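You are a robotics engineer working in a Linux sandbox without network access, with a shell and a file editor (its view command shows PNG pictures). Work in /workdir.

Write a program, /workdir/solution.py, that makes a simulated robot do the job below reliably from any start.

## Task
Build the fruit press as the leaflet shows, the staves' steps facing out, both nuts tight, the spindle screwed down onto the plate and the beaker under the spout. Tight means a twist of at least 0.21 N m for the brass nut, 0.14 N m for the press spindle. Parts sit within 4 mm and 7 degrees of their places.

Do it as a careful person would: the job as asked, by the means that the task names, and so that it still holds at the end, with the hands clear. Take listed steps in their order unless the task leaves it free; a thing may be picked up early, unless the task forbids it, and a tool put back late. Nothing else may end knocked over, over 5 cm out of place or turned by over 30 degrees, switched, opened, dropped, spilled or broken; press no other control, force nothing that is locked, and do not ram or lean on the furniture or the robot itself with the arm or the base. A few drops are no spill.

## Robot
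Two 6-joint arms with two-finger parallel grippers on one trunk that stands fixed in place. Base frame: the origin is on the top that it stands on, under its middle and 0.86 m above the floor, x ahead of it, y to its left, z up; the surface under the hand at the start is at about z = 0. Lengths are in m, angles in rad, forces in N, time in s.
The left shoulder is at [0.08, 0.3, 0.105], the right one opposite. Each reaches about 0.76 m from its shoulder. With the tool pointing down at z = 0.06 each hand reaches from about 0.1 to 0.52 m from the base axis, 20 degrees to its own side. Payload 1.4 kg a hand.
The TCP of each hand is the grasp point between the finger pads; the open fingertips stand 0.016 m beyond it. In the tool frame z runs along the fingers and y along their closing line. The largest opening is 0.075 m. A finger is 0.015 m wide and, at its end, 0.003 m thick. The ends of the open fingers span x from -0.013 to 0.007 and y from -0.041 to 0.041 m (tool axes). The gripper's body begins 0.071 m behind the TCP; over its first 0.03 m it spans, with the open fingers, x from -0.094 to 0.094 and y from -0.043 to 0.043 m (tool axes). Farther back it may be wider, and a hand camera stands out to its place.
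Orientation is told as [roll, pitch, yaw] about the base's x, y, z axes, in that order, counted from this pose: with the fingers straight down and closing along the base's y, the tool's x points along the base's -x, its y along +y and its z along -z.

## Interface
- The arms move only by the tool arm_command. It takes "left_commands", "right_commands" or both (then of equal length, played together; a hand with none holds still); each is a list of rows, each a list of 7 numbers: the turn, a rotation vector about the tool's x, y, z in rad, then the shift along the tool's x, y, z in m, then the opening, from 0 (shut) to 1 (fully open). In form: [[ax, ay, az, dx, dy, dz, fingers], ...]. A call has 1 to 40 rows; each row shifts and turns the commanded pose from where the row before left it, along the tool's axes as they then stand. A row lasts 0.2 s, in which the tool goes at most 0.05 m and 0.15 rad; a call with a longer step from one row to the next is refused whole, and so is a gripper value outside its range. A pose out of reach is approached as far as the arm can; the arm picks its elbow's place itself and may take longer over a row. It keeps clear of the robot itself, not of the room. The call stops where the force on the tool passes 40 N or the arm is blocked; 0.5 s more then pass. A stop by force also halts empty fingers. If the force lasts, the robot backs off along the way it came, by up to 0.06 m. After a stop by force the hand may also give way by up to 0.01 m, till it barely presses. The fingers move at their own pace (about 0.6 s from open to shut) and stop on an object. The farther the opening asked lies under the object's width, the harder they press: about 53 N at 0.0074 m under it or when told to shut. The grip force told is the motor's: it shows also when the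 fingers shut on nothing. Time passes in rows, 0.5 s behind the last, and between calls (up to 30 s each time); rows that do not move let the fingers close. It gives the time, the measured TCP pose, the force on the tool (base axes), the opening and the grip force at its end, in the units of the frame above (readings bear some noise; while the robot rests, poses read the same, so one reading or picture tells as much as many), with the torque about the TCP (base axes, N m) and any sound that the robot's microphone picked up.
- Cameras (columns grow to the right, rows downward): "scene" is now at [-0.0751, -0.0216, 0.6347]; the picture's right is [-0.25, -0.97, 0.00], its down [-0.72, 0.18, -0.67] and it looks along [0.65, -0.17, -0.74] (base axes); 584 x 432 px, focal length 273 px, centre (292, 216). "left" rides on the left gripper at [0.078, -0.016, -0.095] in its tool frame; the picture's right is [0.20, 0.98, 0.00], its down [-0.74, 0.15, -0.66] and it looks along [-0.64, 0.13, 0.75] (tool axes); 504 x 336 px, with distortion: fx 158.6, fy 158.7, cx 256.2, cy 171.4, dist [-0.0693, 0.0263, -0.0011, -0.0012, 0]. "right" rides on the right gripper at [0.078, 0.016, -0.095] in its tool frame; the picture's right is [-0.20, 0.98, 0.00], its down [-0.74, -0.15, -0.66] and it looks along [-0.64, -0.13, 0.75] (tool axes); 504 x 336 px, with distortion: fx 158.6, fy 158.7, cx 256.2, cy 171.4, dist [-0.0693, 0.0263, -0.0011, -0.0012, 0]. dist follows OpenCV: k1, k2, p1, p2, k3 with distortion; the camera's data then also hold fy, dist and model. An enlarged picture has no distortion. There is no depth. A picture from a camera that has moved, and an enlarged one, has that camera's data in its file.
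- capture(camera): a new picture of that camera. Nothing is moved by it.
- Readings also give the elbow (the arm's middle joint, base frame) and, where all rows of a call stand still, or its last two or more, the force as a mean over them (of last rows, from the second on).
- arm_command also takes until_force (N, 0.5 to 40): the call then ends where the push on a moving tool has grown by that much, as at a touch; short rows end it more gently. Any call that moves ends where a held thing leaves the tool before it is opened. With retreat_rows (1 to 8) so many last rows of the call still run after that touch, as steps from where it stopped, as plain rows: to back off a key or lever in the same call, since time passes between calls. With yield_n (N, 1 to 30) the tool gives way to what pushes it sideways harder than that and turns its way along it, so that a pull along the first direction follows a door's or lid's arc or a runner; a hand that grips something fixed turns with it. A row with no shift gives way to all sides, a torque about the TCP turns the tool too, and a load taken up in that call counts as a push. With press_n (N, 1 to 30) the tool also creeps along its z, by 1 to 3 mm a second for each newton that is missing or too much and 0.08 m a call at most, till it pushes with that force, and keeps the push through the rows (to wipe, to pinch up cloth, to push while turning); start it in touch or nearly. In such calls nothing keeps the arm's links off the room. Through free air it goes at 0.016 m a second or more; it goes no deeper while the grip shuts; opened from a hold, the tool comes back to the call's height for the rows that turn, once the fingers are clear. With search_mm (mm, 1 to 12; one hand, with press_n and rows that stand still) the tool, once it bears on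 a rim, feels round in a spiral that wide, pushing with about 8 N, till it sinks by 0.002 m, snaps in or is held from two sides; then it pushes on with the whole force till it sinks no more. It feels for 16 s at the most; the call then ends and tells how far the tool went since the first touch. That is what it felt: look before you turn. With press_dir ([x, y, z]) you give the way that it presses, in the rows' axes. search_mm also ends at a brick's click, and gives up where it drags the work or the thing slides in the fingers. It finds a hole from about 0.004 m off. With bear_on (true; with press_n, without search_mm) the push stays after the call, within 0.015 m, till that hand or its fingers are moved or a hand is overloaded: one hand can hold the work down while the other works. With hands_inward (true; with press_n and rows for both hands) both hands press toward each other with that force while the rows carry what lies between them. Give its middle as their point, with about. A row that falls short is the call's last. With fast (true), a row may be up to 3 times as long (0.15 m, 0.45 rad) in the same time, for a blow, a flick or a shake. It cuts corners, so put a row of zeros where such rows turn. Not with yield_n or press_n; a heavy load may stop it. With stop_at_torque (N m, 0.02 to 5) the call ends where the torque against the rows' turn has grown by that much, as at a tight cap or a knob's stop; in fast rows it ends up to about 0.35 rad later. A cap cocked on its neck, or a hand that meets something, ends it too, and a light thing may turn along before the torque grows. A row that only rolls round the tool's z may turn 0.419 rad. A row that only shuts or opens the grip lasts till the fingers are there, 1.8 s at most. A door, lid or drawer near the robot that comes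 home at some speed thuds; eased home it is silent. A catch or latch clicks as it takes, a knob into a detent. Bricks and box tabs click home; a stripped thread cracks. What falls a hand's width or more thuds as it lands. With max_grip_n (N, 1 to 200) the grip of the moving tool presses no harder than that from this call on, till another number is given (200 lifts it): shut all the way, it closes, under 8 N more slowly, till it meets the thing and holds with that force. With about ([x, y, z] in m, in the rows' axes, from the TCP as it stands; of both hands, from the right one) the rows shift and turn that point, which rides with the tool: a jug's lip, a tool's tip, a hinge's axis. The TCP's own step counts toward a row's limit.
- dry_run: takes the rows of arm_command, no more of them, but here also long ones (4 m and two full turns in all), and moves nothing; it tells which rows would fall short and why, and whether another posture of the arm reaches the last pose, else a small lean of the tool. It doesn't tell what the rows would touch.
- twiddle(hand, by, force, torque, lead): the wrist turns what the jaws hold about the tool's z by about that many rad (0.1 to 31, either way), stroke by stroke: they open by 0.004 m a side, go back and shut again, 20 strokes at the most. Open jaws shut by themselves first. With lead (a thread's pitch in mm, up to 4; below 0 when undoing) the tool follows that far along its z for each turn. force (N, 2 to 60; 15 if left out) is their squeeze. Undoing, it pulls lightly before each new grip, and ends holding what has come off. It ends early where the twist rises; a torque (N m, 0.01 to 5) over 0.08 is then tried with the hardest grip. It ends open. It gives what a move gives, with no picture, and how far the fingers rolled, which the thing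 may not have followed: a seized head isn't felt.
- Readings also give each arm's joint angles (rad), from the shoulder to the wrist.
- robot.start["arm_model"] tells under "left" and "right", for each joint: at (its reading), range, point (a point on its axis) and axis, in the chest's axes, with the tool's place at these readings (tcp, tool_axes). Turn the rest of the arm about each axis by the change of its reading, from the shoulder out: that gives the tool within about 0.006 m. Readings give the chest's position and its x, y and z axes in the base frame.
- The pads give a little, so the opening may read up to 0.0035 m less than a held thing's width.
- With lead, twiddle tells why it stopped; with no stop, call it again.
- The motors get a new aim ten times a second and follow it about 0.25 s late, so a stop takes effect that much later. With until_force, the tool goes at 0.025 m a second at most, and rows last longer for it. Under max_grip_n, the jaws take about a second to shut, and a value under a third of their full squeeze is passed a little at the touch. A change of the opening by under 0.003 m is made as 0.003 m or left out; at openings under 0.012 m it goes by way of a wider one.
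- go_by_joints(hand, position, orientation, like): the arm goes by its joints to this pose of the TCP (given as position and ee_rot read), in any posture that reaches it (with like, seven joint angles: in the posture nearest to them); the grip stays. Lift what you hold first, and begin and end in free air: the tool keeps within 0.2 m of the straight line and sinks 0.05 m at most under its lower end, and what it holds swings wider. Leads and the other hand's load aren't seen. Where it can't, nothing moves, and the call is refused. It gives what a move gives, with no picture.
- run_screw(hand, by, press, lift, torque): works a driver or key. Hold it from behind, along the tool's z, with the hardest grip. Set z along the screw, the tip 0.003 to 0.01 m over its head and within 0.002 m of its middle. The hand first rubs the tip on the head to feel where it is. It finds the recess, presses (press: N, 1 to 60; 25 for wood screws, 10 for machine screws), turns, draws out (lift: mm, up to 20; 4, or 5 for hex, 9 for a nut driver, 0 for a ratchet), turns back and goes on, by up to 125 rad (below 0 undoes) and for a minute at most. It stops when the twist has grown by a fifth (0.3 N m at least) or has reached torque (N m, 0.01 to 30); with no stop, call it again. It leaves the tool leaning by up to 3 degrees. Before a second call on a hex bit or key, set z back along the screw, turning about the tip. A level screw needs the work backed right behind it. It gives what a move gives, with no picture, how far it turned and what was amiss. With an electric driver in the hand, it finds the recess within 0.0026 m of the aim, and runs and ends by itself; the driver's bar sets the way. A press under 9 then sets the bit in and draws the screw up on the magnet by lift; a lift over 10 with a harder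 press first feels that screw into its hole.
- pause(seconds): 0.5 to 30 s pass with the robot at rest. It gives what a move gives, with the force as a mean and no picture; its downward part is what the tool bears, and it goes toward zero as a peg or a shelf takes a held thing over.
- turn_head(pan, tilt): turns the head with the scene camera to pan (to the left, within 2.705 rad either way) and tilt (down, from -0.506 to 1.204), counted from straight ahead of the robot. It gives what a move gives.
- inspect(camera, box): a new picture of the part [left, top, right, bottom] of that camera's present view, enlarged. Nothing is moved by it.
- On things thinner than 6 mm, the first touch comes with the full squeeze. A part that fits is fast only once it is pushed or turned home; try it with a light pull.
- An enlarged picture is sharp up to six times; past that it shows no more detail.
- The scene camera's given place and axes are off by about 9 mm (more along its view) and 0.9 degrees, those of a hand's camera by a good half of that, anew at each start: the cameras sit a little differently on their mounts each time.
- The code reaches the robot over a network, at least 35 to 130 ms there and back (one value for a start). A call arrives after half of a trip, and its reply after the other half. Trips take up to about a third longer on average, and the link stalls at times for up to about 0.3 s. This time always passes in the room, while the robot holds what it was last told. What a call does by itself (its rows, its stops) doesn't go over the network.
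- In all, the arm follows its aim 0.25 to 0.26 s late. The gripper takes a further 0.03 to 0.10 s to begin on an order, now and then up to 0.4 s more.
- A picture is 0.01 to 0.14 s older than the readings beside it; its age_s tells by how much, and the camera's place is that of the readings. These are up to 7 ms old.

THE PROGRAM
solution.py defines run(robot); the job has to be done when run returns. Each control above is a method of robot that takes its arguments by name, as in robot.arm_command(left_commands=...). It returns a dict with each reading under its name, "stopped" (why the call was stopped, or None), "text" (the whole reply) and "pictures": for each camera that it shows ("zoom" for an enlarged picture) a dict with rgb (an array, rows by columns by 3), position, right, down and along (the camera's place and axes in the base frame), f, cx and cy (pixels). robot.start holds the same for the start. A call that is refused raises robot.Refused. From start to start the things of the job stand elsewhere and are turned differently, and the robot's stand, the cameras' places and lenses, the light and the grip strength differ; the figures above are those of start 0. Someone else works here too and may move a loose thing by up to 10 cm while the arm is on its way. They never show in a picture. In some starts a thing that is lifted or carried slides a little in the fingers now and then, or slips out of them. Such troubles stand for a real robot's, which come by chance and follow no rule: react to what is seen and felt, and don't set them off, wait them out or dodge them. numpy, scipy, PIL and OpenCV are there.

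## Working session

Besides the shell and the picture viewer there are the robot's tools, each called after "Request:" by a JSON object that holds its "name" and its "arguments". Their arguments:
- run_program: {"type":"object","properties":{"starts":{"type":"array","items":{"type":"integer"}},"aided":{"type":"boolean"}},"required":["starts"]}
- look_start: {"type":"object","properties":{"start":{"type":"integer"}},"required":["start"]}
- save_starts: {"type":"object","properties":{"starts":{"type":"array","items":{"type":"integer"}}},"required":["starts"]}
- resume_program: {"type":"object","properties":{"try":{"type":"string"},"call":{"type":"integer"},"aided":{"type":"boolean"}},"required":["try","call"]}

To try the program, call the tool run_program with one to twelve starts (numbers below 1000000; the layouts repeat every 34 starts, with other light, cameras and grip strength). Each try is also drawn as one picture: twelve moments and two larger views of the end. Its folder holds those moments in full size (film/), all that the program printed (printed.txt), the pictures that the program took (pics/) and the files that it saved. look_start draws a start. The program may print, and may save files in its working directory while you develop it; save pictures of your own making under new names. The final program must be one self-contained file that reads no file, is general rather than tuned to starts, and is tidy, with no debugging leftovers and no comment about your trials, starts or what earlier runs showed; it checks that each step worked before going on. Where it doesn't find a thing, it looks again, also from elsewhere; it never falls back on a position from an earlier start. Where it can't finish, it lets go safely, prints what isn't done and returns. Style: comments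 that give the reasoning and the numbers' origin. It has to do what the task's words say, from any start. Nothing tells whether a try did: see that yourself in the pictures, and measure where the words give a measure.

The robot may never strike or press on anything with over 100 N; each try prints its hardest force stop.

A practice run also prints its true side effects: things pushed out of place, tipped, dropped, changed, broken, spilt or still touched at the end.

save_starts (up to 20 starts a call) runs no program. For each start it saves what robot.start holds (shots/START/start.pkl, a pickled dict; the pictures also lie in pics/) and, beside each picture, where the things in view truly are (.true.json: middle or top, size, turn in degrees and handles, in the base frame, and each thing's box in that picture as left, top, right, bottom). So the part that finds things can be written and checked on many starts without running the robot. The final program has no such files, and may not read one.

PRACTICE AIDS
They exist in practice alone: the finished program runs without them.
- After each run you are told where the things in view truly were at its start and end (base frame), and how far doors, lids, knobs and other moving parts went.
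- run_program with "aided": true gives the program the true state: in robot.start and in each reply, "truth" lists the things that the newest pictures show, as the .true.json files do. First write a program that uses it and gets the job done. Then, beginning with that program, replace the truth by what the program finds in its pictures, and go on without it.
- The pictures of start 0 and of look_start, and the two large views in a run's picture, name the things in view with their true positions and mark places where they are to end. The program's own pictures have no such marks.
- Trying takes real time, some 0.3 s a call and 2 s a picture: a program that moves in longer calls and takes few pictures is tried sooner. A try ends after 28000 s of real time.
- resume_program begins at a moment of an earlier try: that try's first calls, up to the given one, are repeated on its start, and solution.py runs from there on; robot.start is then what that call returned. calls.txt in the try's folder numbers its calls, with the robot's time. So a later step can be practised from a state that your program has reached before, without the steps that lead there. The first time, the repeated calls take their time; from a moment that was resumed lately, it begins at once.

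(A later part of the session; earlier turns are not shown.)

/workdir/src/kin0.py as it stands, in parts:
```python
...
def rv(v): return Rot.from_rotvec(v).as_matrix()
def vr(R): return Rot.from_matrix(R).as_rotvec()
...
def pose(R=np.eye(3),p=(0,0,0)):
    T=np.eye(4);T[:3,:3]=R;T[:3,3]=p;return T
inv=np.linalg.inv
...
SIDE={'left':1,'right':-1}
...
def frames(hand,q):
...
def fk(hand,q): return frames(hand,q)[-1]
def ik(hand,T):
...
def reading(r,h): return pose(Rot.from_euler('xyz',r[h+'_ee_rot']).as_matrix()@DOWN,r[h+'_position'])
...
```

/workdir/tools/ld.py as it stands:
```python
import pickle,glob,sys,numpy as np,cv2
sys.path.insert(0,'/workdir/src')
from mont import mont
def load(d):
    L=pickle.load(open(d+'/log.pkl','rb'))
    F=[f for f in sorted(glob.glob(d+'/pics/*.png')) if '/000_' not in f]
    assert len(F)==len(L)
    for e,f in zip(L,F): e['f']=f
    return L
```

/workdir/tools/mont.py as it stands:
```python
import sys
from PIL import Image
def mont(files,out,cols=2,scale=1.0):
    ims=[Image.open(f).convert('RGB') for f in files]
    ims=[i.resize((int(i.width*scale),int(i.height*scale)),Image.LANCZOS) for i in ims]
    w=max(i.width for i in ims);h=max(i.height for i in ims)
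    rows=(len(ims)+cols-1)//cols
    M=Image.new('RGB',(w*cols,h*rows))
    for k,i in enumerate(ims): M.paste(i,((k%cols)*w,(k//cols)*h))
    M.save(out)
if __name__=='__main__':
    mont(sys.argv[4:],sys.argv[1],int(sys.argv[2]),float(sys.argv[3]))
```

View /workdir/v/a.png

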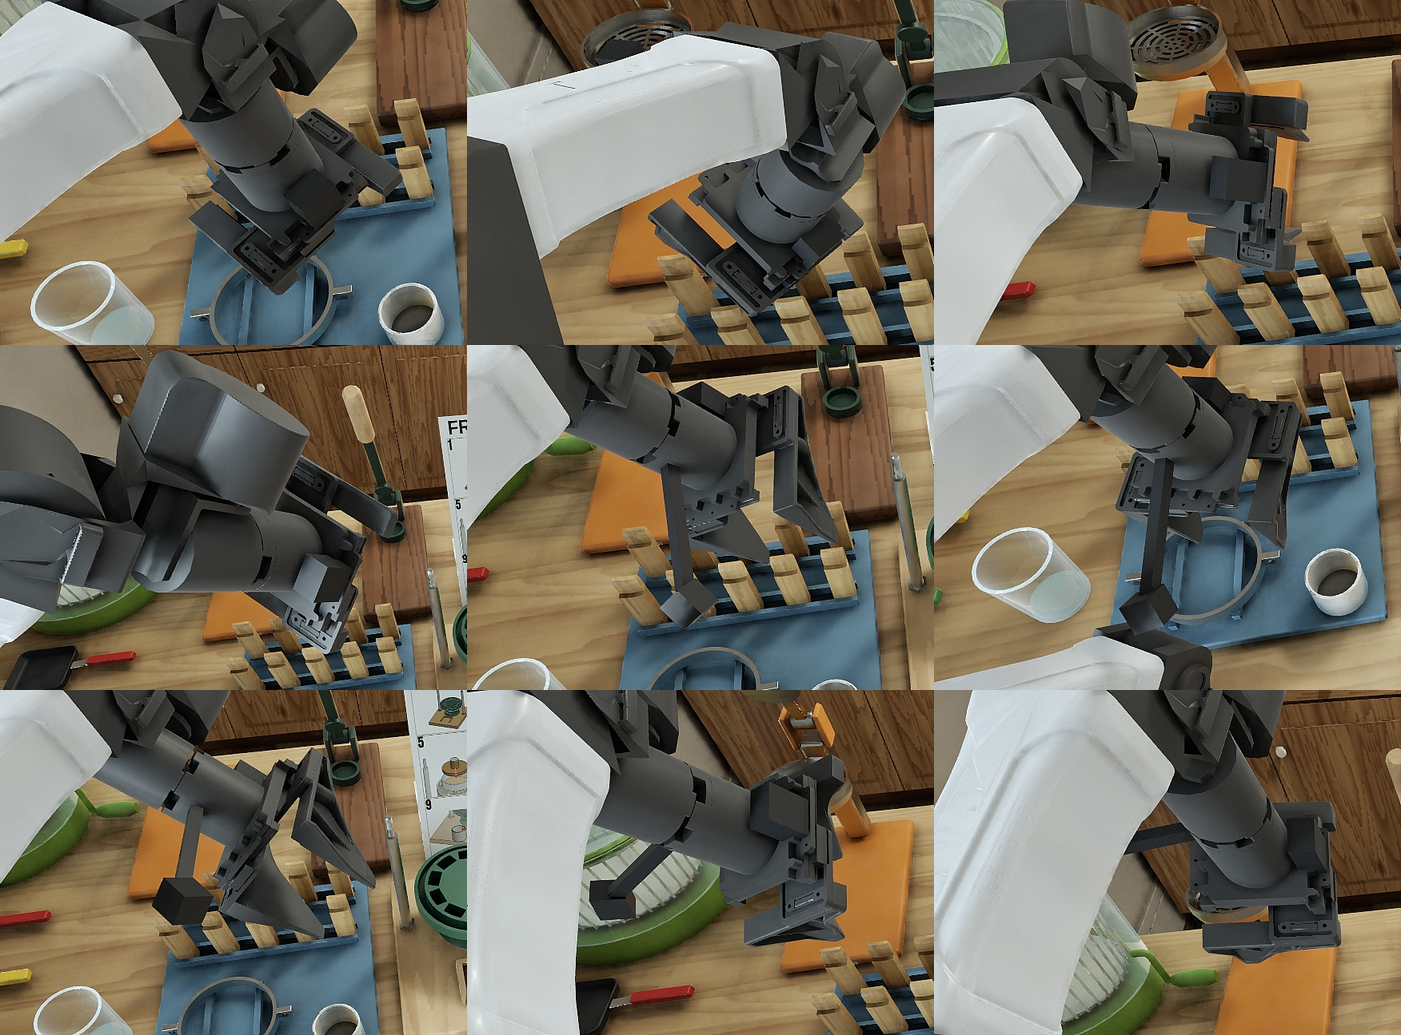

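View /workdir/v/b.png

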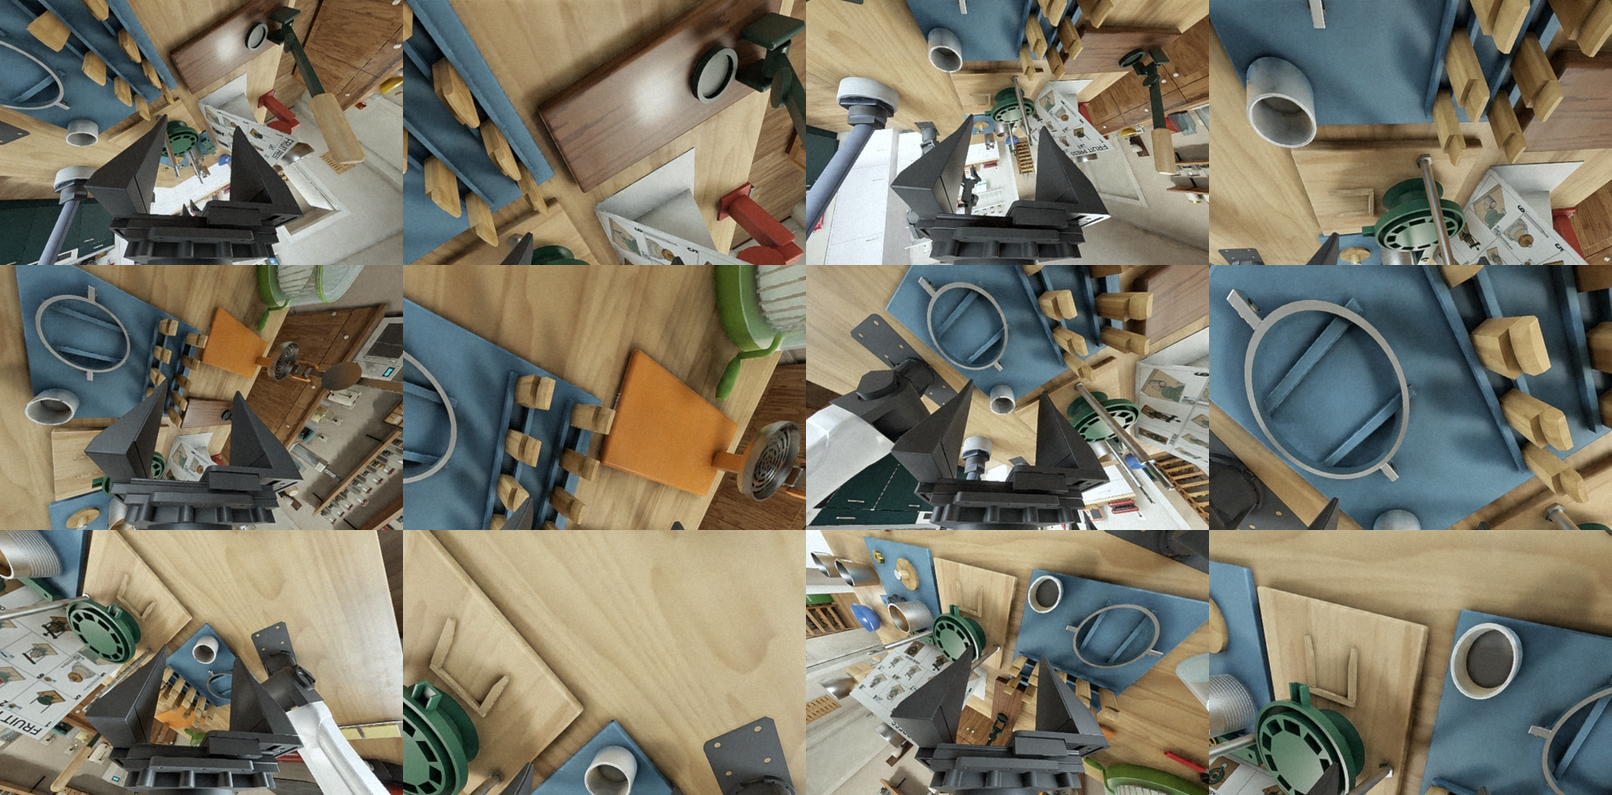

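```bash
cd /workdir; cat > tools/sfm.py <<'EOF'
import sys;sys.path.insert(0,'/workdir/tools')
from ld import *
from kin0 import *
import scipy.sparse as sp
from scipy.sparse.csgraph import connected_components
np.set_printoptions(precision=4,suppress=True,linewidth=200)
def camT(p):
    R=np.array([p['right'],p['down'],p['along']]).T;U,_,V=np.linalg.svd(R);return pose(U@V,p['position'])
def skew(v):
    S=np.zeros(v.shape[:-1]+(3,3));S[...,0,1]=-v[...,2];S[...,0,2]=v[...,1];S[...,1,0]=v[...,2];S[...,1,2]=-v[...,0];S[...,2,0]=-v[...,1];S[...,2,1]=v[...,0];return S
def main(d):
    L=load(d);sift=cv2.SIFT_create(contrastThreshold=.015)
    V=[]
    for e in L:
        if e['cam']=='scene' and e['n']>20: continue
        if not V or V[-1]['cam']!=e['cam'] or e['r']['time']!=V[-1]['r']['time']: V.append(dict(cam=e['cam'],r=e['r'],Q=e['Q'],T0=camT(e['p']),pics=[],x=[],d=[],w=[]))
        v=V[-1];v['pics'].append(e);p=e['p'];g=cv2.imread(e['f'],0)
        k,de=sift.detectAndCompute(g,None)
        if not k: continue
        uv=np.array([a.pt for a in k])+.25;x=(uv-[p['cx'],p['cy']])/p['f'];sz=np.array([a.size for a in k])
        ok=np.ones(len(x),bool) if e['cam']=='scene' else ~((x[:,1]>-.25)&(abs(x[:,0])<np.minimum(.5+(x[:,1]+.25),1.15)))
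        de=np.sqrt(de/de.sum(1,keepdims=True))
        v['x'].append(x[ok]);v['d'].append(de[ok]);v['w'].append((p['f']/np.maximum(1,sz/3))[ok])
    off=[0]
    for v in V:
        for k in 'xdw': v[k]=np.concatenate(v[k])
        off.append(off[-1]+len(v['x']))
    E=[]
    for i,a in enumerate(V):
        for j in range(i):
            b=V[j];S=a['d']@b['d'].T;m=S.argmax(1);r=np.arange(len(m));s1=S[r,m].copy();mut=S.argmax(0)[m]==r;S[r,m]=0;s2=S.max(1)
            ok=mut&((1-s1)<.6*(1-s2));r=r[ok];m=m[ok]
            if len(r)<14: continue
            Em,inl=cv2.findEssentialMat(a['x'][r],b['x'][m],np.eye(3),cv2.RANSAC,.99,.005)
            if Em is None or inl.sum()<14 or Em.shape!=(3,3): continue
            inl=inl.ravel()>0;E+=list(zip(r[inl]+off[i],m[inl]+off[j]))
    E=np.array(E);N=off[-1];_,lab=connected_components(sp.coo_matrix((np.ones(len(E)),E.T),(N,N)),directed=False)
    ci=np.concatenate([np.full(len(v['x']),i) for i,v in enumerate(V)]);x=np.concatenate([v['x'] for v in V]);w=np.concatenate([v['w'] for v in V])
    ok=np.bincount(lab)[lab]>=3;ci,x,w=ci[ok],x[ok],w[ok];pi=np.unique(lab[ok],return_inverse=True)[1]
    T=np.array([v['T0'] for v in V]);T0=T.copy()
    ray=np.einsum('nij,nj->ni',T[ci,:3,:3],np.c_[x,np.ones(len(x))]);ray/=np.linalg.norm(ray,axis=1)[:,None]
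    A=np.eye(3)-ray[:,:,None]*ray[:,None];n=pi.max()+1;H=np.zeros((n,3,3));g=np.zeros((n,3));np.add.at(H,pi,A+.002*np.eye(3));np.add.at(g,pi,np.einsum('nij,nj->ni',A,T[ci,:3,3])+.002*(T[ci,:3,3]+ray*.6));X=np.linalg.solve(H,g[...,None])[...,0]
    m=len(V)
    for it in range(45):
        c=max(.6,20*.85**it)
        Y=np.einsum('nji,nj->ni',T[ci,:3,:3],X[pi]-T[ci,:3,3]);z=np.maximum(Y[:,2],.02)
        res=(Y[:,:2]/z[:,None]-x)*w[:,None];e=np.linalg.norm(res,axis=1);W=1/(1+(e/c)**2)**(1 if it<30 else 1.5)*(Y[:,2]>.03)/.4**2
        Jp=np.zeros((len(x),2,3));Jp[:,0,0]=Jp[:,1,1]=1/z;Jp[:,:,2]=-Y[:,:2]/z[:,None]**2;Jp*=w[:,None,None]
        Jx=Jp@T[ci,:3,:3].transpose(0,2,1);Jc=np.concatenate([Jp@skew(Y),-Jx],2)
        Hx=np.zeros((n,3,3));gx=np.zeros((n,3));Hc=np.zeros((m,6,6));gc=np.zeros((m,6))
        np.add.at(Hx,pi,W[:,None,None]*Jx.transpose(0,2,1)@Jx);np.add.at(gx,pi,np.einsum('n,nki,nk->ni',W,Jx,res))
        np.add.at(Hc,ci,W[:,None,None]*Jc.transpose(0,2,1)@Jc);np.add.at(gc,ci,np.einsum('n,nki,nk->ni',W,Jc,res))
        pw=1/np.array([.06]*3+[.008]*3)**2;Hc+=np.diag(pw);gc+=pw*np.c_[vr(T0[:,:3,:3].transpose(0,2,1)@T[:,:3,:3]),T[:,:3,3]-T0[:,:3,3]]
        Hx+=np.eye(3)*(30/np.maximum(1,np.linalg.norm(X,axis=1))**4)[:,None,None]
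        B=W[:,None,None]*Jc.transpose(0,2,1)@Jx
        rr=(ci[:,None,None]*6+np.arange(6)[None,:,None])+np.zeros((1,1,3),int);cc=pi[:,None,None]*3+np.arange(3)+np.zeros((1,6,1),int)
        Bs=sp.csr_matrix((B.ravel(),(rr.ravel(),cc.ravel())),(6*m,3*n));Hi=sp.bsr_matrix((np.linalg.inv(Hx),np.arange(n),np.arange(n+1))).tocsr()
        S=sp.block_diag(Hc).toarray()-(Bs@Hi@Bs.T).toarray();dc=-np.linalg.solve(S,gc.ravel()-Bs@(Hi@gx.ravel()));dx=-(Hi@(gx.ravel()+Bs.T@dc)).reshape(-1,3)
        dc=dc.reshape(-1,6);T[:,:3,:3]=T[:,:3,:3]@rv(dc[:,:3]);T[:,:3,3]+=dc[:,3:];X+=dx
    print(d,n,len(x),np.median(e),(e<1).mean(),np.bincount(ci[e<1],minlength=m))
    for i,v in enumerate(V):
        v['T']=T[i];v['n']=int(((ci==i)&(e<1)).sum())
        for k in 'xdw': del v[k]
    good=np.bincount(pi[e<1],minlength=n)
    pickle.dump((V,X,good),open(d+'/sfm.pkl','wb'))
if __name__=='__main__': main(sys.argv[1])
EOF
export OMP_NUM_THREADS=1 OPENBLAS_NUM_THREADS=1; time (python3 tools/sfm.py runs/004_start4 & python3 tools/sfm.py runs/004_start14; wait; python3 tools/sfm.py runs/004_start10)
```

```text
Traceback (most recent call last):
  File "/workdir/tools/sfm.py", line 66, in <module>
    if __name__=='__main__': main(sys.argv[1])
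                             ~~~~^^^^^^^^^^^^^
  File "/workdir/tools/sfm.py", line 57, in main
    Bs=sp.csr_matrix((B.ravel(),(rr.ravel(),cc.ravel())),(6*m,3*n));Hi=sp.bsr_matrix((np.linalg.inv(Hx),np.arange(n),np.arange(n+1))).tocsr()
                                                                                      ~~~~~~~~~~~~~^^^^
numpy.linalg.LinAlgError: Singular matrix
Traceback (most recent call last):
  File "/workdir/tools/sfm.py", line 66, in <module>
    if __name__=='__main__': main(sys.argv[1])
                             ~~~~^^^^^^^^^^^^^
  File "/workdir/tools/sfm.py", line 57, in main
    Bs=sp.csr_matrix((B.ravel(),(rr.ravel(),cc.ravel())),(6*m,3*n));Hi=sp.bsr_matrix((np.linalg.inv(Hx),np.arange(n),np.arange(n+1))).tocsr()
                                                                                      ~~~~~~~~~~~~~^^^^
numpy.linalg.LinAlgError: Singular matrix
Traceback (most recent call last):
  File "/workdir/tools/sfm.py", line 66, in <module>
    if __name__=='__main__': main(sys.argv[1])
                             ~~~~^^^^^^^^^^^^^
  File "/workdir/tools/sfm.py", line 57, in main
    Bs=sp.csr_matrix((B.ravel(),(rr.ravel(),cc.ravel())),(6*m,3*n));Hi=sp.bsr_matrix((np.linalg.inv(Hx),np.arange(n),np.arange(n+1))).tocsr()
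                                                                                      ~~~~~~~~~~~~~^^^^
numpy.linalg.LinAlgError: Singular matrix

real	6m18.407s
user	8m21.223s
sys	0m11.779s
```

```bash
cd /workdir; python3 - <<'EOF'
s=open('tools/sfm.py').read()
s=s.replace("Hx+=np.eye(3)*(30/np.maximum(1,np.linalg.norm(X,axis=1))**4)[:,None,None]","Hx+=np.eye(3)*(30/np.clip(np.linalg.norm(X,axis=1),1,4)**4+1e-7*np.trace(Hx,axis1=1,axis2=2))[:,None,None]")
s=s.replace("X+=dx","X+=dx/np.maximum(1,np.linalg.norm(dx,axis=1)/(.3*np.linalg.norm(X,axis=1)))[:,None]")
s=s.replace("    for i,a in enumerate(V):\n        for j in range(i):","    import os\n    if os.path.exists(d+'/E.npy'): E=np.load(d+'/E.npy')\n    for i,a in enumerate(V if not len(E) else []):\n        for j in range(i):")
s=s.replace("E=np.array(E);N","E=np.array(E);np.save(d+'/E.npy',E);N").replace("cv2.RANSAC,.99,.005","cv2.RANSAC,.99,.005,100")
open('tools/sfm.py','w').write(s)
EOF
export OMP_NUM_THREADS=1 OPENBLAS_NUM_THREADS=1; time (python3 tools/sfm.py runs/004_start4 & python3 tools/sfm.py runs/004_start14; wait) 2>&1 | tail -20; (python3 tools/sfm.py runs/004_start10 >/tmp/s10 2>&1 &)
```

```text
runs/004_start14 2868 16840 0.2660265188341456 0.7604513064133016 [458  77  45  70  69  29 104 100  93  58 138  71  79  85   0 113 171 111  67 210  31 126  52  69 221  97  24  91  61  82  73  26 182 241 144  95 103 256 193  86 187  90 110  52  57 240  60 122 150
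 115  43  45 335 103 251 621 186 198 148 526 195 157 542  80 120  14 127 143 398 255  50  53 194 294 543 411 140 244 584 158  64]
runs/004_start4 2786 17118 0.267624552192103 0.7492697745063676 [420  23  75  21  20 137 146  58  22  31 152  91  19 118  17  88 188 156 232  48 167  35  64 274  50 114  46  57  99   3  77 225  76 110 124 265  59 256  40  63  30 122  11 223  59 121  45   5 302
  32  77 260 529 163 186 115 505 178 115 555  20  81 114 325 350  30 109 295 218 318 581 196 498 233  91 138 248 531 100  14 437]
real	1m26.954s
user	2m25.340s
sys	0m6.358s
```

```bash
cd /workdir; cat > tools/an1.py <<'EOF'
from sfm import *
from scipy.optimize import least_squares
d=sys.argv[1]
V,X,good=pickle.load(open(d+'/sfm.pkl','rb'))
P=X[(good>=4)&(abs(X[:,2])<.03)&(X[:,0]<.3)&(X[:,0]>-.05)&(abs(X[:,1])<.5)]
f=least_squares(lambda a:P[:,2]-a[0]-a[1]*P[:,0]-a[2]*P[:,1],[0,0,0],loss='cauchy',f_scale=.001);print('table',f.x,len(P),np.median(abs(f.fun)))
print('scene',V[0]['T'][:3,3]-V[0]['T0'][:3,3],np.degrees(vr(V[0]['T'][:3,:3]@V[0]['T0'][:3,:3].T)))
for h in SIDE:
    A=[v for v in V if v['cam']==h and v['n']>60]
    for v in A[:16]:
        Tr=reading(v['r'],h);C=inv(Tr)@v['T0'];Tt=v['T']@inv(C);q=ik(h,Tr)
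        print(h[0],q.round(2),'dp',((Tt-Tr)[:3,3]*1e3).round(1),'dr base',np.degrees(vr(Tt[:3,:3]@Tr[:3,:3].T)).round(1),'dq',np.degrees(ik(h,Tt)-q).round(1))
EOF
python3 tools/an1.py runs/004_start4
```

```text
table [-0.0018  0.0967  0.0339] 141 0.0046968953574242816
scene [-0.0175  0.0029  0.016 ] [-0.2848 -0.5371  1.4357]
l [ 0.06 -0.55  1.83  1.42  1.11 -1.35] dp [-2.3  0.7 -3.3] dr base [0.3 1.2 1.5] dq [ 0.8 -0.1  0.5 -0.1  1.2  2.2]
l [ 1.1  -0.57  1.99  1.44  1.64  1.86] dp [  8.7  11.  -10.9] dr base [ 3.  -0.7  1.3] dq [-2.6 -0.   1.7  0.4  1.7 -1.8]
l [ 0.12 -0.25  1.81  1.44  1.11  0.27] dp [ 1.   1.5 -1.7] dr base [1.2 1.3 1. ] dq [ 0.2  0.9 -0.5  0.6  1.2  1.2]
l [ 0.55 -0.47  2.06  1.21  1.64  1.32] dp [ 4.4  9.6 -6. ] dr base [2.  0.5 1.4] dq [-1.8  0.7  0.5  0.2  1.3 -0.8]
l [ 0.54 -0.32  1.83  1.39  1.58  0.08] dp [ 4.   6.4 -2.6] dr base [2.  0.5 1.4] dq [-0.9  1.2 -0.3  0.5  1.6  0.1]
l [ 0.18 -0.43  2.17  0.88  1.47  0.34] dp [ 2.7  3.8 -1.7] dr base [0.9 1.1 1.7] dq [-0.2  1.4 -0.9  0.7  1.3  0.9]
l [ 0.15 -0.32  2.01  1.02  1.7  -1.71] dp [-0.2  3.4 -3.4] dr base [0.2 0.8 1.3] dq [-0.4  0.9 -0.1  0.2  0.4  0.8]
l [ 0.96 -0.52  1.59  1.28  1.95 -1.41] dp [ 0.6  2.5 -6.7] dr base [ 2.1 -0.4  1.3] dq [1.3 0.  1.6 0.2 2.8 0.8]
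l [-0.11 -0.29  1.97  1.46  0.99  0.18] dp [ 2.1 -1.1 -1. ] dr base [0.6 1.1 0.8] dq [ 0.7  0.7 -0.4 -0.2  0.7  1.8]
l [ 0.69 -0.58  1.42  1.46  1.22  1.85] dp [  1.3   2.3 -12.8] dr base [2.  0.6 1.4] dq [ 1.5 -1.   2.3  0.   2.9  1.2]
l [ 0.14 -0.36  1.9   1.14  1.16  0.22] dp [ 2.1  2.1 -2.6] dr base [1.  1.3 1.6] dq [ 0.1  1.  -0.5  0.5  1.5  1.3]
l [-0.07 -0.09  1.86  1.04  1.81 -1.84] dp [-1.5  2.5 -3. ] dr base [-0.6  0.9  1.3] dq [-0.5  0.9 -0.6  0.8 -0.2  0.9]
l [ 0.77 -0.57  1.4   1.49  1.42  1.78] dp [  2.5   4.1 -13.2] dr base [2.2 0.4 1.5] dq [ 0.7 -0.9  2.5  0.2  2.5  0.6]
l [ 0.12 -0.48  2.08  1.05  1.62  0.06] dp [ 2.1  1.4 -2.5] dr base [0.5 1.  1.3] dq [ 0.   1.4 -0.5  0.2  0.9  1. ]
l [ 0.22 -0.31  1.73  1.48  0.77  0.44] dp [ 2.6  0.9 -3.8] dr base [1.6 1.5 1.1] dq [ 0.2  0.8 -0.2  0.3  1.5  1.4]
l [ 0.91 -0.59  1.77  1.41  1.66  0.04] dp [ 6.2  5.5 -7.1] dr base [ 2.4 -0.2  1.3] dq [-1.2  0.5  1.2 -0.1  1.5 -0.8]
r [-0.13 -0.54  2.04  1.18  1.49 -1.91] dp [ 1.6 -1.2 -0.7] dr base [ 0.  -0.  -0.7] dq [ 0.   0.4  0.  -0.5  0.3  0.7]
r [ 0.38 -0.58  1.92  1.28  1.02 -1.66] dp [ 1.3 -2.7 -4.4] dr base [-1.3  0.2 -0.4] dq [ 0.1  0.2  0.4  0.   1.2 -0.1]
r [ 0.4  -0.3   1.95  1.2   1.72  1.1 ] dp [2.4 7.3 1.5] dr base [ 1.4 -0.  -0.1] dq [ 0.6  0.6 -0.6 -0.5 -1.   1. ]
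r [ 0.04 -0.25  1.85  1.3   1.02 -1.67] dp [-0.1 -0.8 -0.5] dr base [-0.7  0.5 -0.3] dq [ 0.4  0.4 -0.4  0.3  0.8  0.5]
r [ 0.08 -0.12  2.09  1.04  0.79  0.24] dp [-0.1  5.3  7.4] dr base [0.8 0.8 0.1] dq [ 0.8  0.3 -1.4  1.1 -0.8  1.1]
r [ 0.07 -0.05  1.55  1.06  1.34 -1.8 ] dp [0.  0.  0.9] dr base [-0.3  0.4 -0.6] dq [ 0.3  0.4 -0.8  0.7  0.7  0.7]
r [ 0.21 -0.54  1.88  1.17  1.44 -1.75] dp [ 1.5 -2.9 -1.7] dr base [-0.4  0.1 -0.9] dq [-0.2  0.2  0.2 -0.3  0.7  0.3]
r [ 0.31 -0.27  1.81  1.34  1.25  0.41] dp [-1.9  5.4  2.6] dr base [ 0.6  0.7 -0.2] dq [ 0.9  0.3 -0.6  0.3 -0.5  1.3]
r [ 0.71 -0.46  1.74  1.42  1.65  0.57] dp [-3.   4.  -2.6] dr base [ 0.2  0.7 -0. ] dq [ 1.3  0.2  0.5 -0.1  0.1  1.4]
r [ 1.07 -0.49  1.73  1.41  1.34  0.2 ] dp [-3.2 -2.  -4.3] dr base [-1.7  0.5  0. ] dq [1.2 0.4 0.4 0.8 0.9 0.9]
r [ 0.52 -0.55  1.66  1.44  1.56 -1.16] dp [-1.7 -1.7 -3.9] dr base [-0.9  0.5 -0.4] dq [ 0.6 -0.2  0.8  0.2  1.   0.6]
r [ 0.64 -0.38  1.58  1.43  1.56  0.39] dp [-3.7  3.2 -2.2] dr base [0.1 0.9 0.1] dq [ 1.   0.1  0.4  0.2 -0.1  1.1]
r [ 0.79 -0.4   1.97  1.22  1.79  0.98] dp [ 0.2  4.6 -1.5] dr base [ 0.5  0.3 -0. ] dq [ 0.4  0.6  0.  -0.6 -0.4  0.7]
r [ 0.77  0.03  1.32  1.37  2.   -1.36] dp [-1.3 -3.1  1.4] dr base [-1.1 -0.2 -0.7] dq [ 0.3  0.2 -0.3  0.9  1.3  0.6]
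r [ 0.26 -0.53  1.83  1.32  2.14 -1.78] dp [ 0.1 -1.8  1.2] dr base [-0.1 -0.6 -0.7] dq [-0.2 -0.1  0.1 -0.4  0.4  0.3]
r [ 0.13 -0.53  2.03  1.45  1.08  1.72] dp [6.2 6.2 3.2] dr base [ 1.2 -0.8 -0.6] dq [ 1.3  0.2 -0.  -2.3 -0.7  2.4]
```

```bash
cd /workdir; cat > tools/an2.py <<'EOF'
from sfm import *
from scipy.optimize import least_squares
ims=[]
for d in ['runs/004_start4','runs/004_start14']:
    V,X,good=pickle.load(open(d+'/sfm.pkl','rb'))
    P=X[good>=5];im=np.zeros((500,1300,3),np.uint8)
    for p in P:
        if p[0]<.7:
            cv2.circle(im,(int(p[0]*700+100),int(400-p[2]*2000)),1,(255,255,255))
            cv2.circle(im,(int(-p[1]*500+950),int(400-p[2]*2000)),1,(0,255,255))
    im[400]=(0,0,255);ims.append(im[150:470])
cv2.imwrite('v/a.png',np.vstack(ims))
EOF
python3 tools/an2.py; python3 -c "import matplotlib" ; python3 -c "import mujoco"; python3 -c "import numba"; which gcc g++ cc
```

```text
Traceback (most recent call last):
  File "<string>", line 1, in <module>
    import matplotlib
ModuleNotFoundError: No module named 'matplotlib'
Traceback (most recent call last):
  File "<string>", line 1, in <module>
    import numba
ModuleNotFoundError: No module named 'numba'
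which: no gcc in (/usr/local/sbin:/usr/local/bin:/usr/sbin:/usr/bin:/sbin:/bin)
which: no g++ in (/usr/local/sbin:/usr/local/bin:/usr/sbin:/usr/bin:/sbin:/bin)
which: no cc in (/usr/local/sbin:/usr/local/bin:/usr/sbin:/usr/bin:/sbin:/bin)
```

View /workdir/v/a.png

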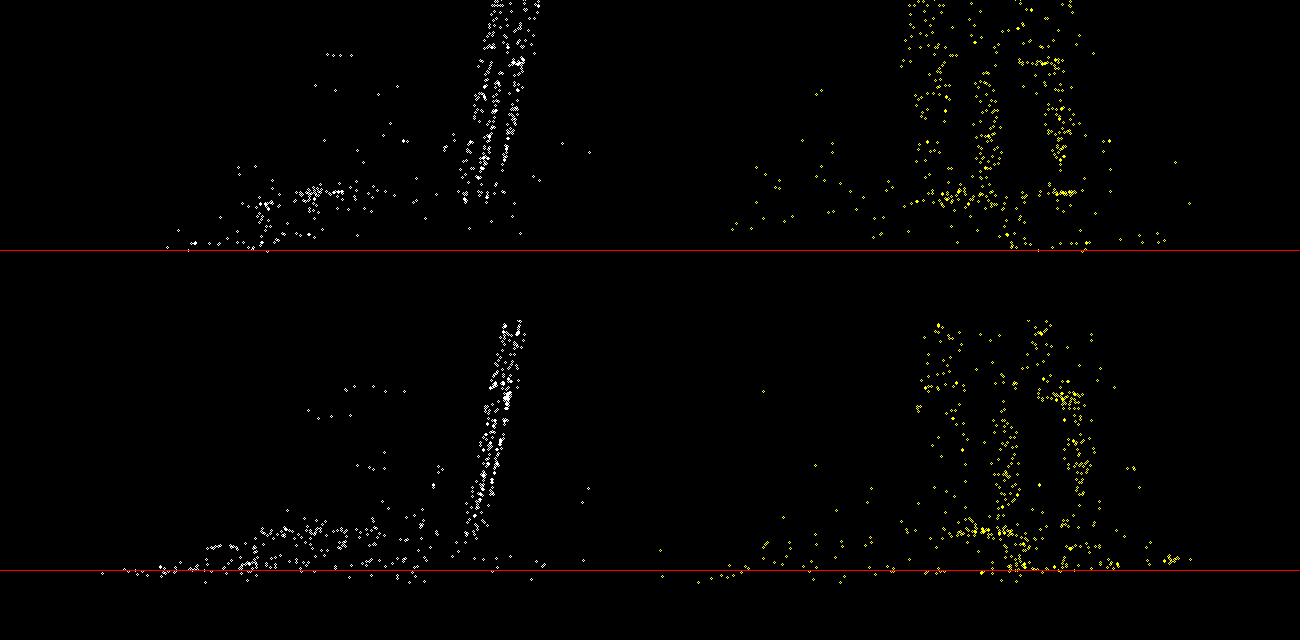

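```bash
cd /workdir; cat > tools/an3.py <<'EOF'
from sfm import *
from scipy.optimize import least_squares
def axes(h,q):
    F=frames(h,q);s=SIDE[h]
    ax=[F[0][:3,2]*-s,F[1][:3,1],F[2][:3,1],F[3][:3,1],F[4][:3,0]*-s,F[5][:3,2]*-s]
    return F,np.array(ax)
MASS=[(1,1.47,(0,0,.13)),(2,.98,(-.054,0,.12)),(3,.47,(0,0,.055)),(4,.4,(0,0,.03)),(5,.6,(0,0,.085))]
def grav(h,q):
    F,ax=axes(h,q);t=np.zeros(6)
    for k,m,c in MASS:
        p=F[k][:3,:3]@c+F[k][:3,3]
        for j in range(k+1): t[j]+=ax[j]@np.cross(p-F[j][:3,3],[0,0,-9.81*m])
    return t
def fit(d,feat,show=False):
    V,X,good=pickle.load(open(d+'/sfm.pkl','rb'))
    A=[v for v in V if v['cam']!='scene' and v['n']>70]
    for v in A:
        h=v['cam'];Tr=reading(v['r'],h);v['C']=inv(Tr)@v['T0'];v['q']=ik(h,Tr);v['g']=grav(h,v['q']);v['e']=v['Q'][h]-v['q'];v['B']=feat(v)
    nb=A[0]['B'].shape[1];n=6+nb
    def res(x):
        out=[]
        for v in A:
            h=v['cam'];p=x[7:7+n] if h=='left' else x[7+n:]
            T=fk(h,v['q']+v['B']@p[6:])@pose(p=p[3:6])@v['C']@pose(rv(p[:3]))
            M=pose(rv(x[:3])@v['T'][:3,:3],(1+x[6])*rv(x[:3])@v['T'][:3,3]+x[3:6])
            out.append(np.r_[vr(M[:3,:3]@T[:3,:3].T)*200,(M-T)[:3,3]*1e3])
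        return np.r_[np.ravel(out),x*5]
    f=least_squares(res,np.zeros(7+2*n),loss='soft_l1',f_scale=1,max_nfev=12);R=f.fun[:6*len(A)].reshape(-1,6);x=f.x
    print(d,'rms deg',np.degrees(R[:,:3].std(0)/200).round(2),'mm',R[:,3:].std(0).round(2),'gauge',x[:7])
    if show:
        for p in(x[7:7+n],x[7+n:]): print('   cam',np.degrees(p[:3]).round(2),(p[3:6]*1e3).round(1),'par',np.degrees(p[6:]).round(2))
    return A,R,x
if __name__=='__main__':
  I=np.eye(6)
  for name,feat in [('offs',lambda v:I),('offs+grav',lambda v:np.c_[I,np.diag(v['g'])[:,1:5]]),('offs+grav+sign',lambda v:np.c_[I,np.diag(v['g'])[:,1:5],np.diag(np.tanh(v['g']/.03))[:,[1,3,4]]]),('offs+grav+lin',lambda v:np.c_[I,np.diag(v['g'])[:,1:5],np.diag(v['q']-[0,0,1.7,1.2,1.57,0])]),('offs+grav+err',lambda v:np.c_[I,np.diag(v['g'])[:,1:5],np.diag(np.tanh(v['e']/.004))])]:
    print(name)
    for d in ['runs/004_start4','runs/004_start14','runs/004_start10']: fit(d,feat,True)
EOF
cat /tmp/s10 | head -1; time python3 tools/an3.py
```

```text
offs
runs/004_start4 rms deg [0.14 0.13 0.13] mm [0.68 0.73 0.52] gauge [ 0.0012  0.033  -0.0003 -0.0138  0.0003  0.0043  0.0028]
   cam [-0.17  0.27 -0.01] [-1.9 -0.3  3.3] par [-0.37  0.53  0.05  2.49  0.62  0.57]
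   cam [ 1.03 -0.9   1.8 ] [ 2.4  6.6 -0.8] par [ 0.27  0.38  0.03  1.04 -0.48 -1.  ]
runs/004_start14 rms deg [0.17 0.15 0.2 ] mm [0.99 0.73 0.7 ] gauge [ 0.0109  0.0264 -0.0079 -0.0075  0.0019  0.0047 -0.0031]
   cam [-0.04  0.71  0.63] [ 7.5 -4.7 -5.2] par [ 1.84  0.95 -0.   -1.16  0.35  0.03]
   cam [-0.02  0.3  -0.13] [-8.5 -0.6  3.3] par [-1.85  0.59  0.71  2.84 -0.51 -0.3 ]Traceback (most recent call last):
  File "/workdir/tools/an3.py", line 37, in <module>
    for d in ['runs/004_start4','runs/004_start14','runs/004_start10']: fit(d,feat,True)
                                                                        ~~~^^^^^^^^^^^^^
  File "/workdir/tools/an3.py", line 15, in fit
    V,X,good=pickle.load(open(d+'/sfm.pkl','rb'))
                         ~~~~^^^^^^^^^^^^^^^^^^^
FileNotFoundError: [Errno 2] No such file or directory: 'runs/004_start10/sfm.pkl'

real	0m5.641s
user	0m5.805s
sys	0m0.066s
```

```bash
cd /workdir; sleep 60; cat /tmp/s10 | head -1; time python3 tools/an3.py
```

```text
runs/004_start10 3445 20286 0.26756434470907686 0.7702849255644286 [488  87 154 107  26 140  81  70 117  59  81  72 175 190 159 176  92  92 106 217  51  70  91 128  20  91 253 198 146 150 214 143 165 101  63  21 228 155  83  78 103  85 284 564 173 200 147 652 196
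offs
runs/004_start4 rms deg [0.14 0.13 0.13] mm [0.68 0.73 0.52] gauge [ 0.0012  0.033  -0.0003 -0.0138  0.0003  0.0043  0.0028]
   cam [-0.17  0.27 -0.01] [-1.9 -0.3  3.3] par [-0.37  0.53  0.05  2.49  0.62  0.57]
   cam [ 1.03 -0.9   1.8 ] [ 2.4  6.6 -0.8] par [ 0.27  0.38  0.03  1.04 -0.48 -1.  ]
runs/004_start14 rms deg [0.17 0.15 0.2 ] mm [0.99 0.73 0.7 ] gauge [ 0.0109  0.0264 -0.0079 -0.0075  0.0019  0.0047 -0.0031]
   cam [-0.04  0.71  0.63] [ 7.5 -4.7 -5.2] par [ 1.84  0.95 -0.   -1.16  0.35  0.03]
   cam [-0.02  0.3  -0.13] [-8.5 -0.6  3.3] par [-1.85  0.59  0.71  2.84 -0.51 -0.3 ]
runs/004_start10 rms deg [0.17 0.13 0.15] mm [0.65 0.7  0.47] gauge [-0.0017 -0.0013 -0.0041  0.0042  0.0036 -0.0005  0.0002]
   cam [ 0.07 -0.9   1.12] [ 3.5 -0.1 -1. ] par [-0.72  0.67 -0.11 -0.54 -1.52 -1.84]
   cam [-0.08  0.96 -0.9 ] [-3.4 -2.9 -3.6] par [ 0.06  0.65 -0.11 -1.49 -0.55  2.18]
offs+grav
runs/004_start4 rms deg [0.16 0.11 0.14] mm [0.91 0.77 0.85] gauge [-0.0016  0.03   -0.0009 -0.0131 -0.0006  0.0005  0.0043]
   cam [-0.16  0.38 -0.15] [-2.  -0.8  2.1] par [-0.36  0.07  0.26  0.95  0.61  0.37  0.04  0.22  0.62 -0.09]
   cam [1.07 0.09 0.58] [ 3.1  3.4 -0.7] par [ 0.18  0.09  0.17  0.4  -0.32  0.4   0.04  0.08  0.35  0.03]
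runs/004_start14 rms deg [0.17 0.14 0.19] mm [1.18 0.84 0.63] gauge [ 0.0111  0.0291 -0.0122 -0.0078  0.0008  0.0054 -0.0042]
   cam [-0.    0.78  0.43] [ 7.2 -5.2 -5.5] par [ 2.5   1.42  0.36 -1.45  0.51  0.25 -0.04 -0.1   0.18 -0.11]
   cam [ 0.04  0.26 -0.26] [-8.4 -0.8  3.7] par [-2.32  0.22  1.22  2.94 -0.76 -0.39  0.05 -0.09  0.42  1.61]
runs/004_start10 rms deg [0.1  0.09 0.14] mm [0.54 0.66 0.4 ] gauge [-0.0017  0.0022 -0.0037  0.0025  0.0037 -0.0018  0.0009]
   cam [ 0.15 -1.62  1.94] [ 4.   2.2 -0.9] par [-0.79  0.37  0.16 -0.92 -1.62 -0.75  0.06  0.04  0.42  0.85]
   cam [ 0.    0.14 -0.11] [-3.5 -0.5 -3.3] par [ 0.05  0.4  -0.06 -1.78 -0.71  1.09  0.04  0.08  0.28  1.03]
offs+grav+sign
runs/004_start4 rms deg [0.28 0.15 0.17] mm [1.15 0.99 1.26] gauge [-0.0033  0.0198 -0.0031 -0.0092 -0.0014 -0.0005  0.0042]
   cam [-0.24  0.31 -0.05] [-2.6 -1.   3.7] par [-0.38  0.09  0.16  0.46  0.68  0.26 -0.04  0.19  0.32 -0.01  0.13  0.44 -0.24]
   cam [0.98 0.1  0.46] [ 3.   3.3 -0.9] par [ 0.    0.05  0.08  0.21 -0.07  0.3   0.01  0.04  0.23 -0.04  0.04  0.21 -0.03]
runs/004_start14 rms deg [0.16 0.16 0.18] mm [1.07 0.88 0.61] gauge [ 0.0119  0.028  -0.0128 -0.0074  0.001   0.0049 -0.0047]
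   cam [-0.02  0.54  0.66] [ 6.9 -4.4 -5.1] par [ 2.55  1.55 -0.03 -1.94  0.57  0.56 -0.03 -0.02 -0.13 -0.29 -0.18  0.7   0.05]
   cam [ 0.03  0.12 -0.11] [-8.4 -0.4  3.3] par [-2.3   0.05  1.53  1.29 -0.71 -0.54  0.06 -0.09  0.45  1.02  0.04  1.33  0.08]
runs/004_start10 rms deg [0.08 0.07 0.14] mm [0.49 0.62 0.39] gauge [-0.0018  0.0023 -0.0039  0.0024  0.0037 -0.0024  0.0012]
   cam [ 0.15 -1.61  1.96] [ 4.1  2.2 -0.9] par [-0.8   0.23  0.8  -1.05 -1.63 -0.77  0.04 -0.06  0.45  0.45  0.21 -0.    0.1 ]
   cam [ 0.   -0.08  0.17] [-3.6  0.3 -3.2] par [ 0.04  0.32  0.17 -1.97 -0.69  0.72  0.04  0.06  0.18  0.67  0.04  0.17  0.09]
offs+grav+lin
runs/004_start4 rms deg [0.07 0.09 0.13] mm [0.58 0.66 0.44] gauge [-0.0003  0.0371  0.0008 -0.015  -0.0002  0.0037  0.0019]
   cam [-0.16  0.51 -0.28] [-1.9 -1.1  3.2] par [-0.41 -0.89  1.19  2.21  0.43  0.32  0.27 -0.1   0.02  2.09 -0.03 -1.96 -0.24 -0.4   0.79 -0.05]
   cam [ 1.08 -0.06  0.79] [ 2.8  3.7 -0.7] par [ 0.46  0.43  0.05  0.98 -0.54  0.34  0.    0.06 -0.    1.16 -0.26  0.06 -0.29 -0.38  0.17 -0.  ]
runs/004_start14 rms deg [0.16 0.13 0.18] mm [1.05 0.76 0.61] gauge [ 0.0119  0.0302 -0.0107 -0.008   0.0011  0.0061 -0.0047]
   cam [-0.    0.73  0.46] [ 7.1 -5.2 -5.3] par [ 2.42  1.77 -0.21 -1.15  0.52  0.28 -0.12  0.    0.08  0.14 -0.09  0.62 -0.11 -0.2   0.04  0.05]
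   cam [ 0.04  0.26 -0.24] [-8.5 -0.8  3.2] par [-2.12  0.04  1.36  2.88 -0.79 -0.37  0.11 -0.12  0.37  0.3  -0.29 -0.5  -0.02  0.02 -0.74 -0.01]
runs/004_start10 rms deg [0.09 0.08 0.13] mm [0.43 0.64 0.38] gauge [-0.0027  0.0037 -0.0034  0.0026  0.0036 -0.0018 -0.0006]
   cam [ 0.16 -1.26  1.55] [ 3.7  1.  -1.3] par [-0.77 -1.09  1.16 -1.13 -1.69 -1.28  0.34 -0.09  0.3  -0.06 -0.1  -2.46 -0.29 -0.1  -0.52 -0.04]
   cam [ 0.02 -0.18  0.29] [-3.9  0.7 -3. ] par [ 0.25  0.89 -0.42 -1.67 -0.66  0.6  -0.05  0.15  0.12  0.15 -0.28  0.54 -0.22 -0.33 -0.56 -0.04]
offs+grav+err
runs/004_start4 rms deg [0.08 0.08 0.12] mm [0.64 0.65 0.49] gauge [ 0.0004  0.0362 -0.     -0.0153  0.      0.0031  0.0036]
   cam [-0.13  0.4  -0.14] [-1.7 -0.7  3.4] par [-0.41  0.27 -0.01  2.1   0.48  0.41  0.05  0.11  0.26  0.31 -0.08  0.   -0.01  0.05 -0.09 -0.06]
   cam [ 1.07 -0.59  1.41] [ 2.8  5.6 -0.6] par [ 0.26  0.22  0.34  0.84 -0.54 -0.49  0.04  0.    0.17  0.55 -0.13 -0.02 -0.02 -0.02 -0.06 -0.06]
runs/004_start14 rms deg [0.16 0.15 0.18] mm [1.16 0.72 0.65] gauge [ 0.0108  0.0292 -0.0118 -0.0078  0.0005  0.0055 -0.0039]
   cam [-0.01  0.79  0.41] [ 7.2 -5.3 -5.5] par [ 2.5   1.45  0.33 -1.47  0.49  0.26 -0.05 -0.09  0.19 -0.11 -0.06  0.04 -0.03 -0.03  0.02 -0.01]
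   cam [ 0.04  0.25 -0.29] [-8.2 -0.9  3.3] par [-2.35  0.31  1.15  2.92 -0.75 -0.41  0.05 -0.08  0.44  1.55 -0.18  0.04  0.    0.03 -0.08 -0.09]
runs/004_start10 rms deg [0.09 0.09 0.11] mm [0.51 0.66 0.37] gauge [-0.0014  0.0022 -0.0024  0.0023  0.0036 -0.0014  0.0004]
   cam [ 0.13 -1.54  1.86] [ 3.9  2.  -1.2] par [-0.73  0.22  0.27 -0.9  -1.55 -0.78  0.07  0.04  0.43  0.64 -0.14 -0.03 -0.01 -0.03 -0.06 -0.04]
   cam [ 0.02  0.08 -0.03] [-3.5 -0.3 -3.3] par [ 0.14  0.43 -0.15 -1.76 -0.72  0.98  0.04  0.08  0.27  0.92 -0.1  -0.02 -0.02 -0.03 -0.05 -0.1 ]
real	0m43.477s
user	0m52.799s
sys	0m0.151s
```

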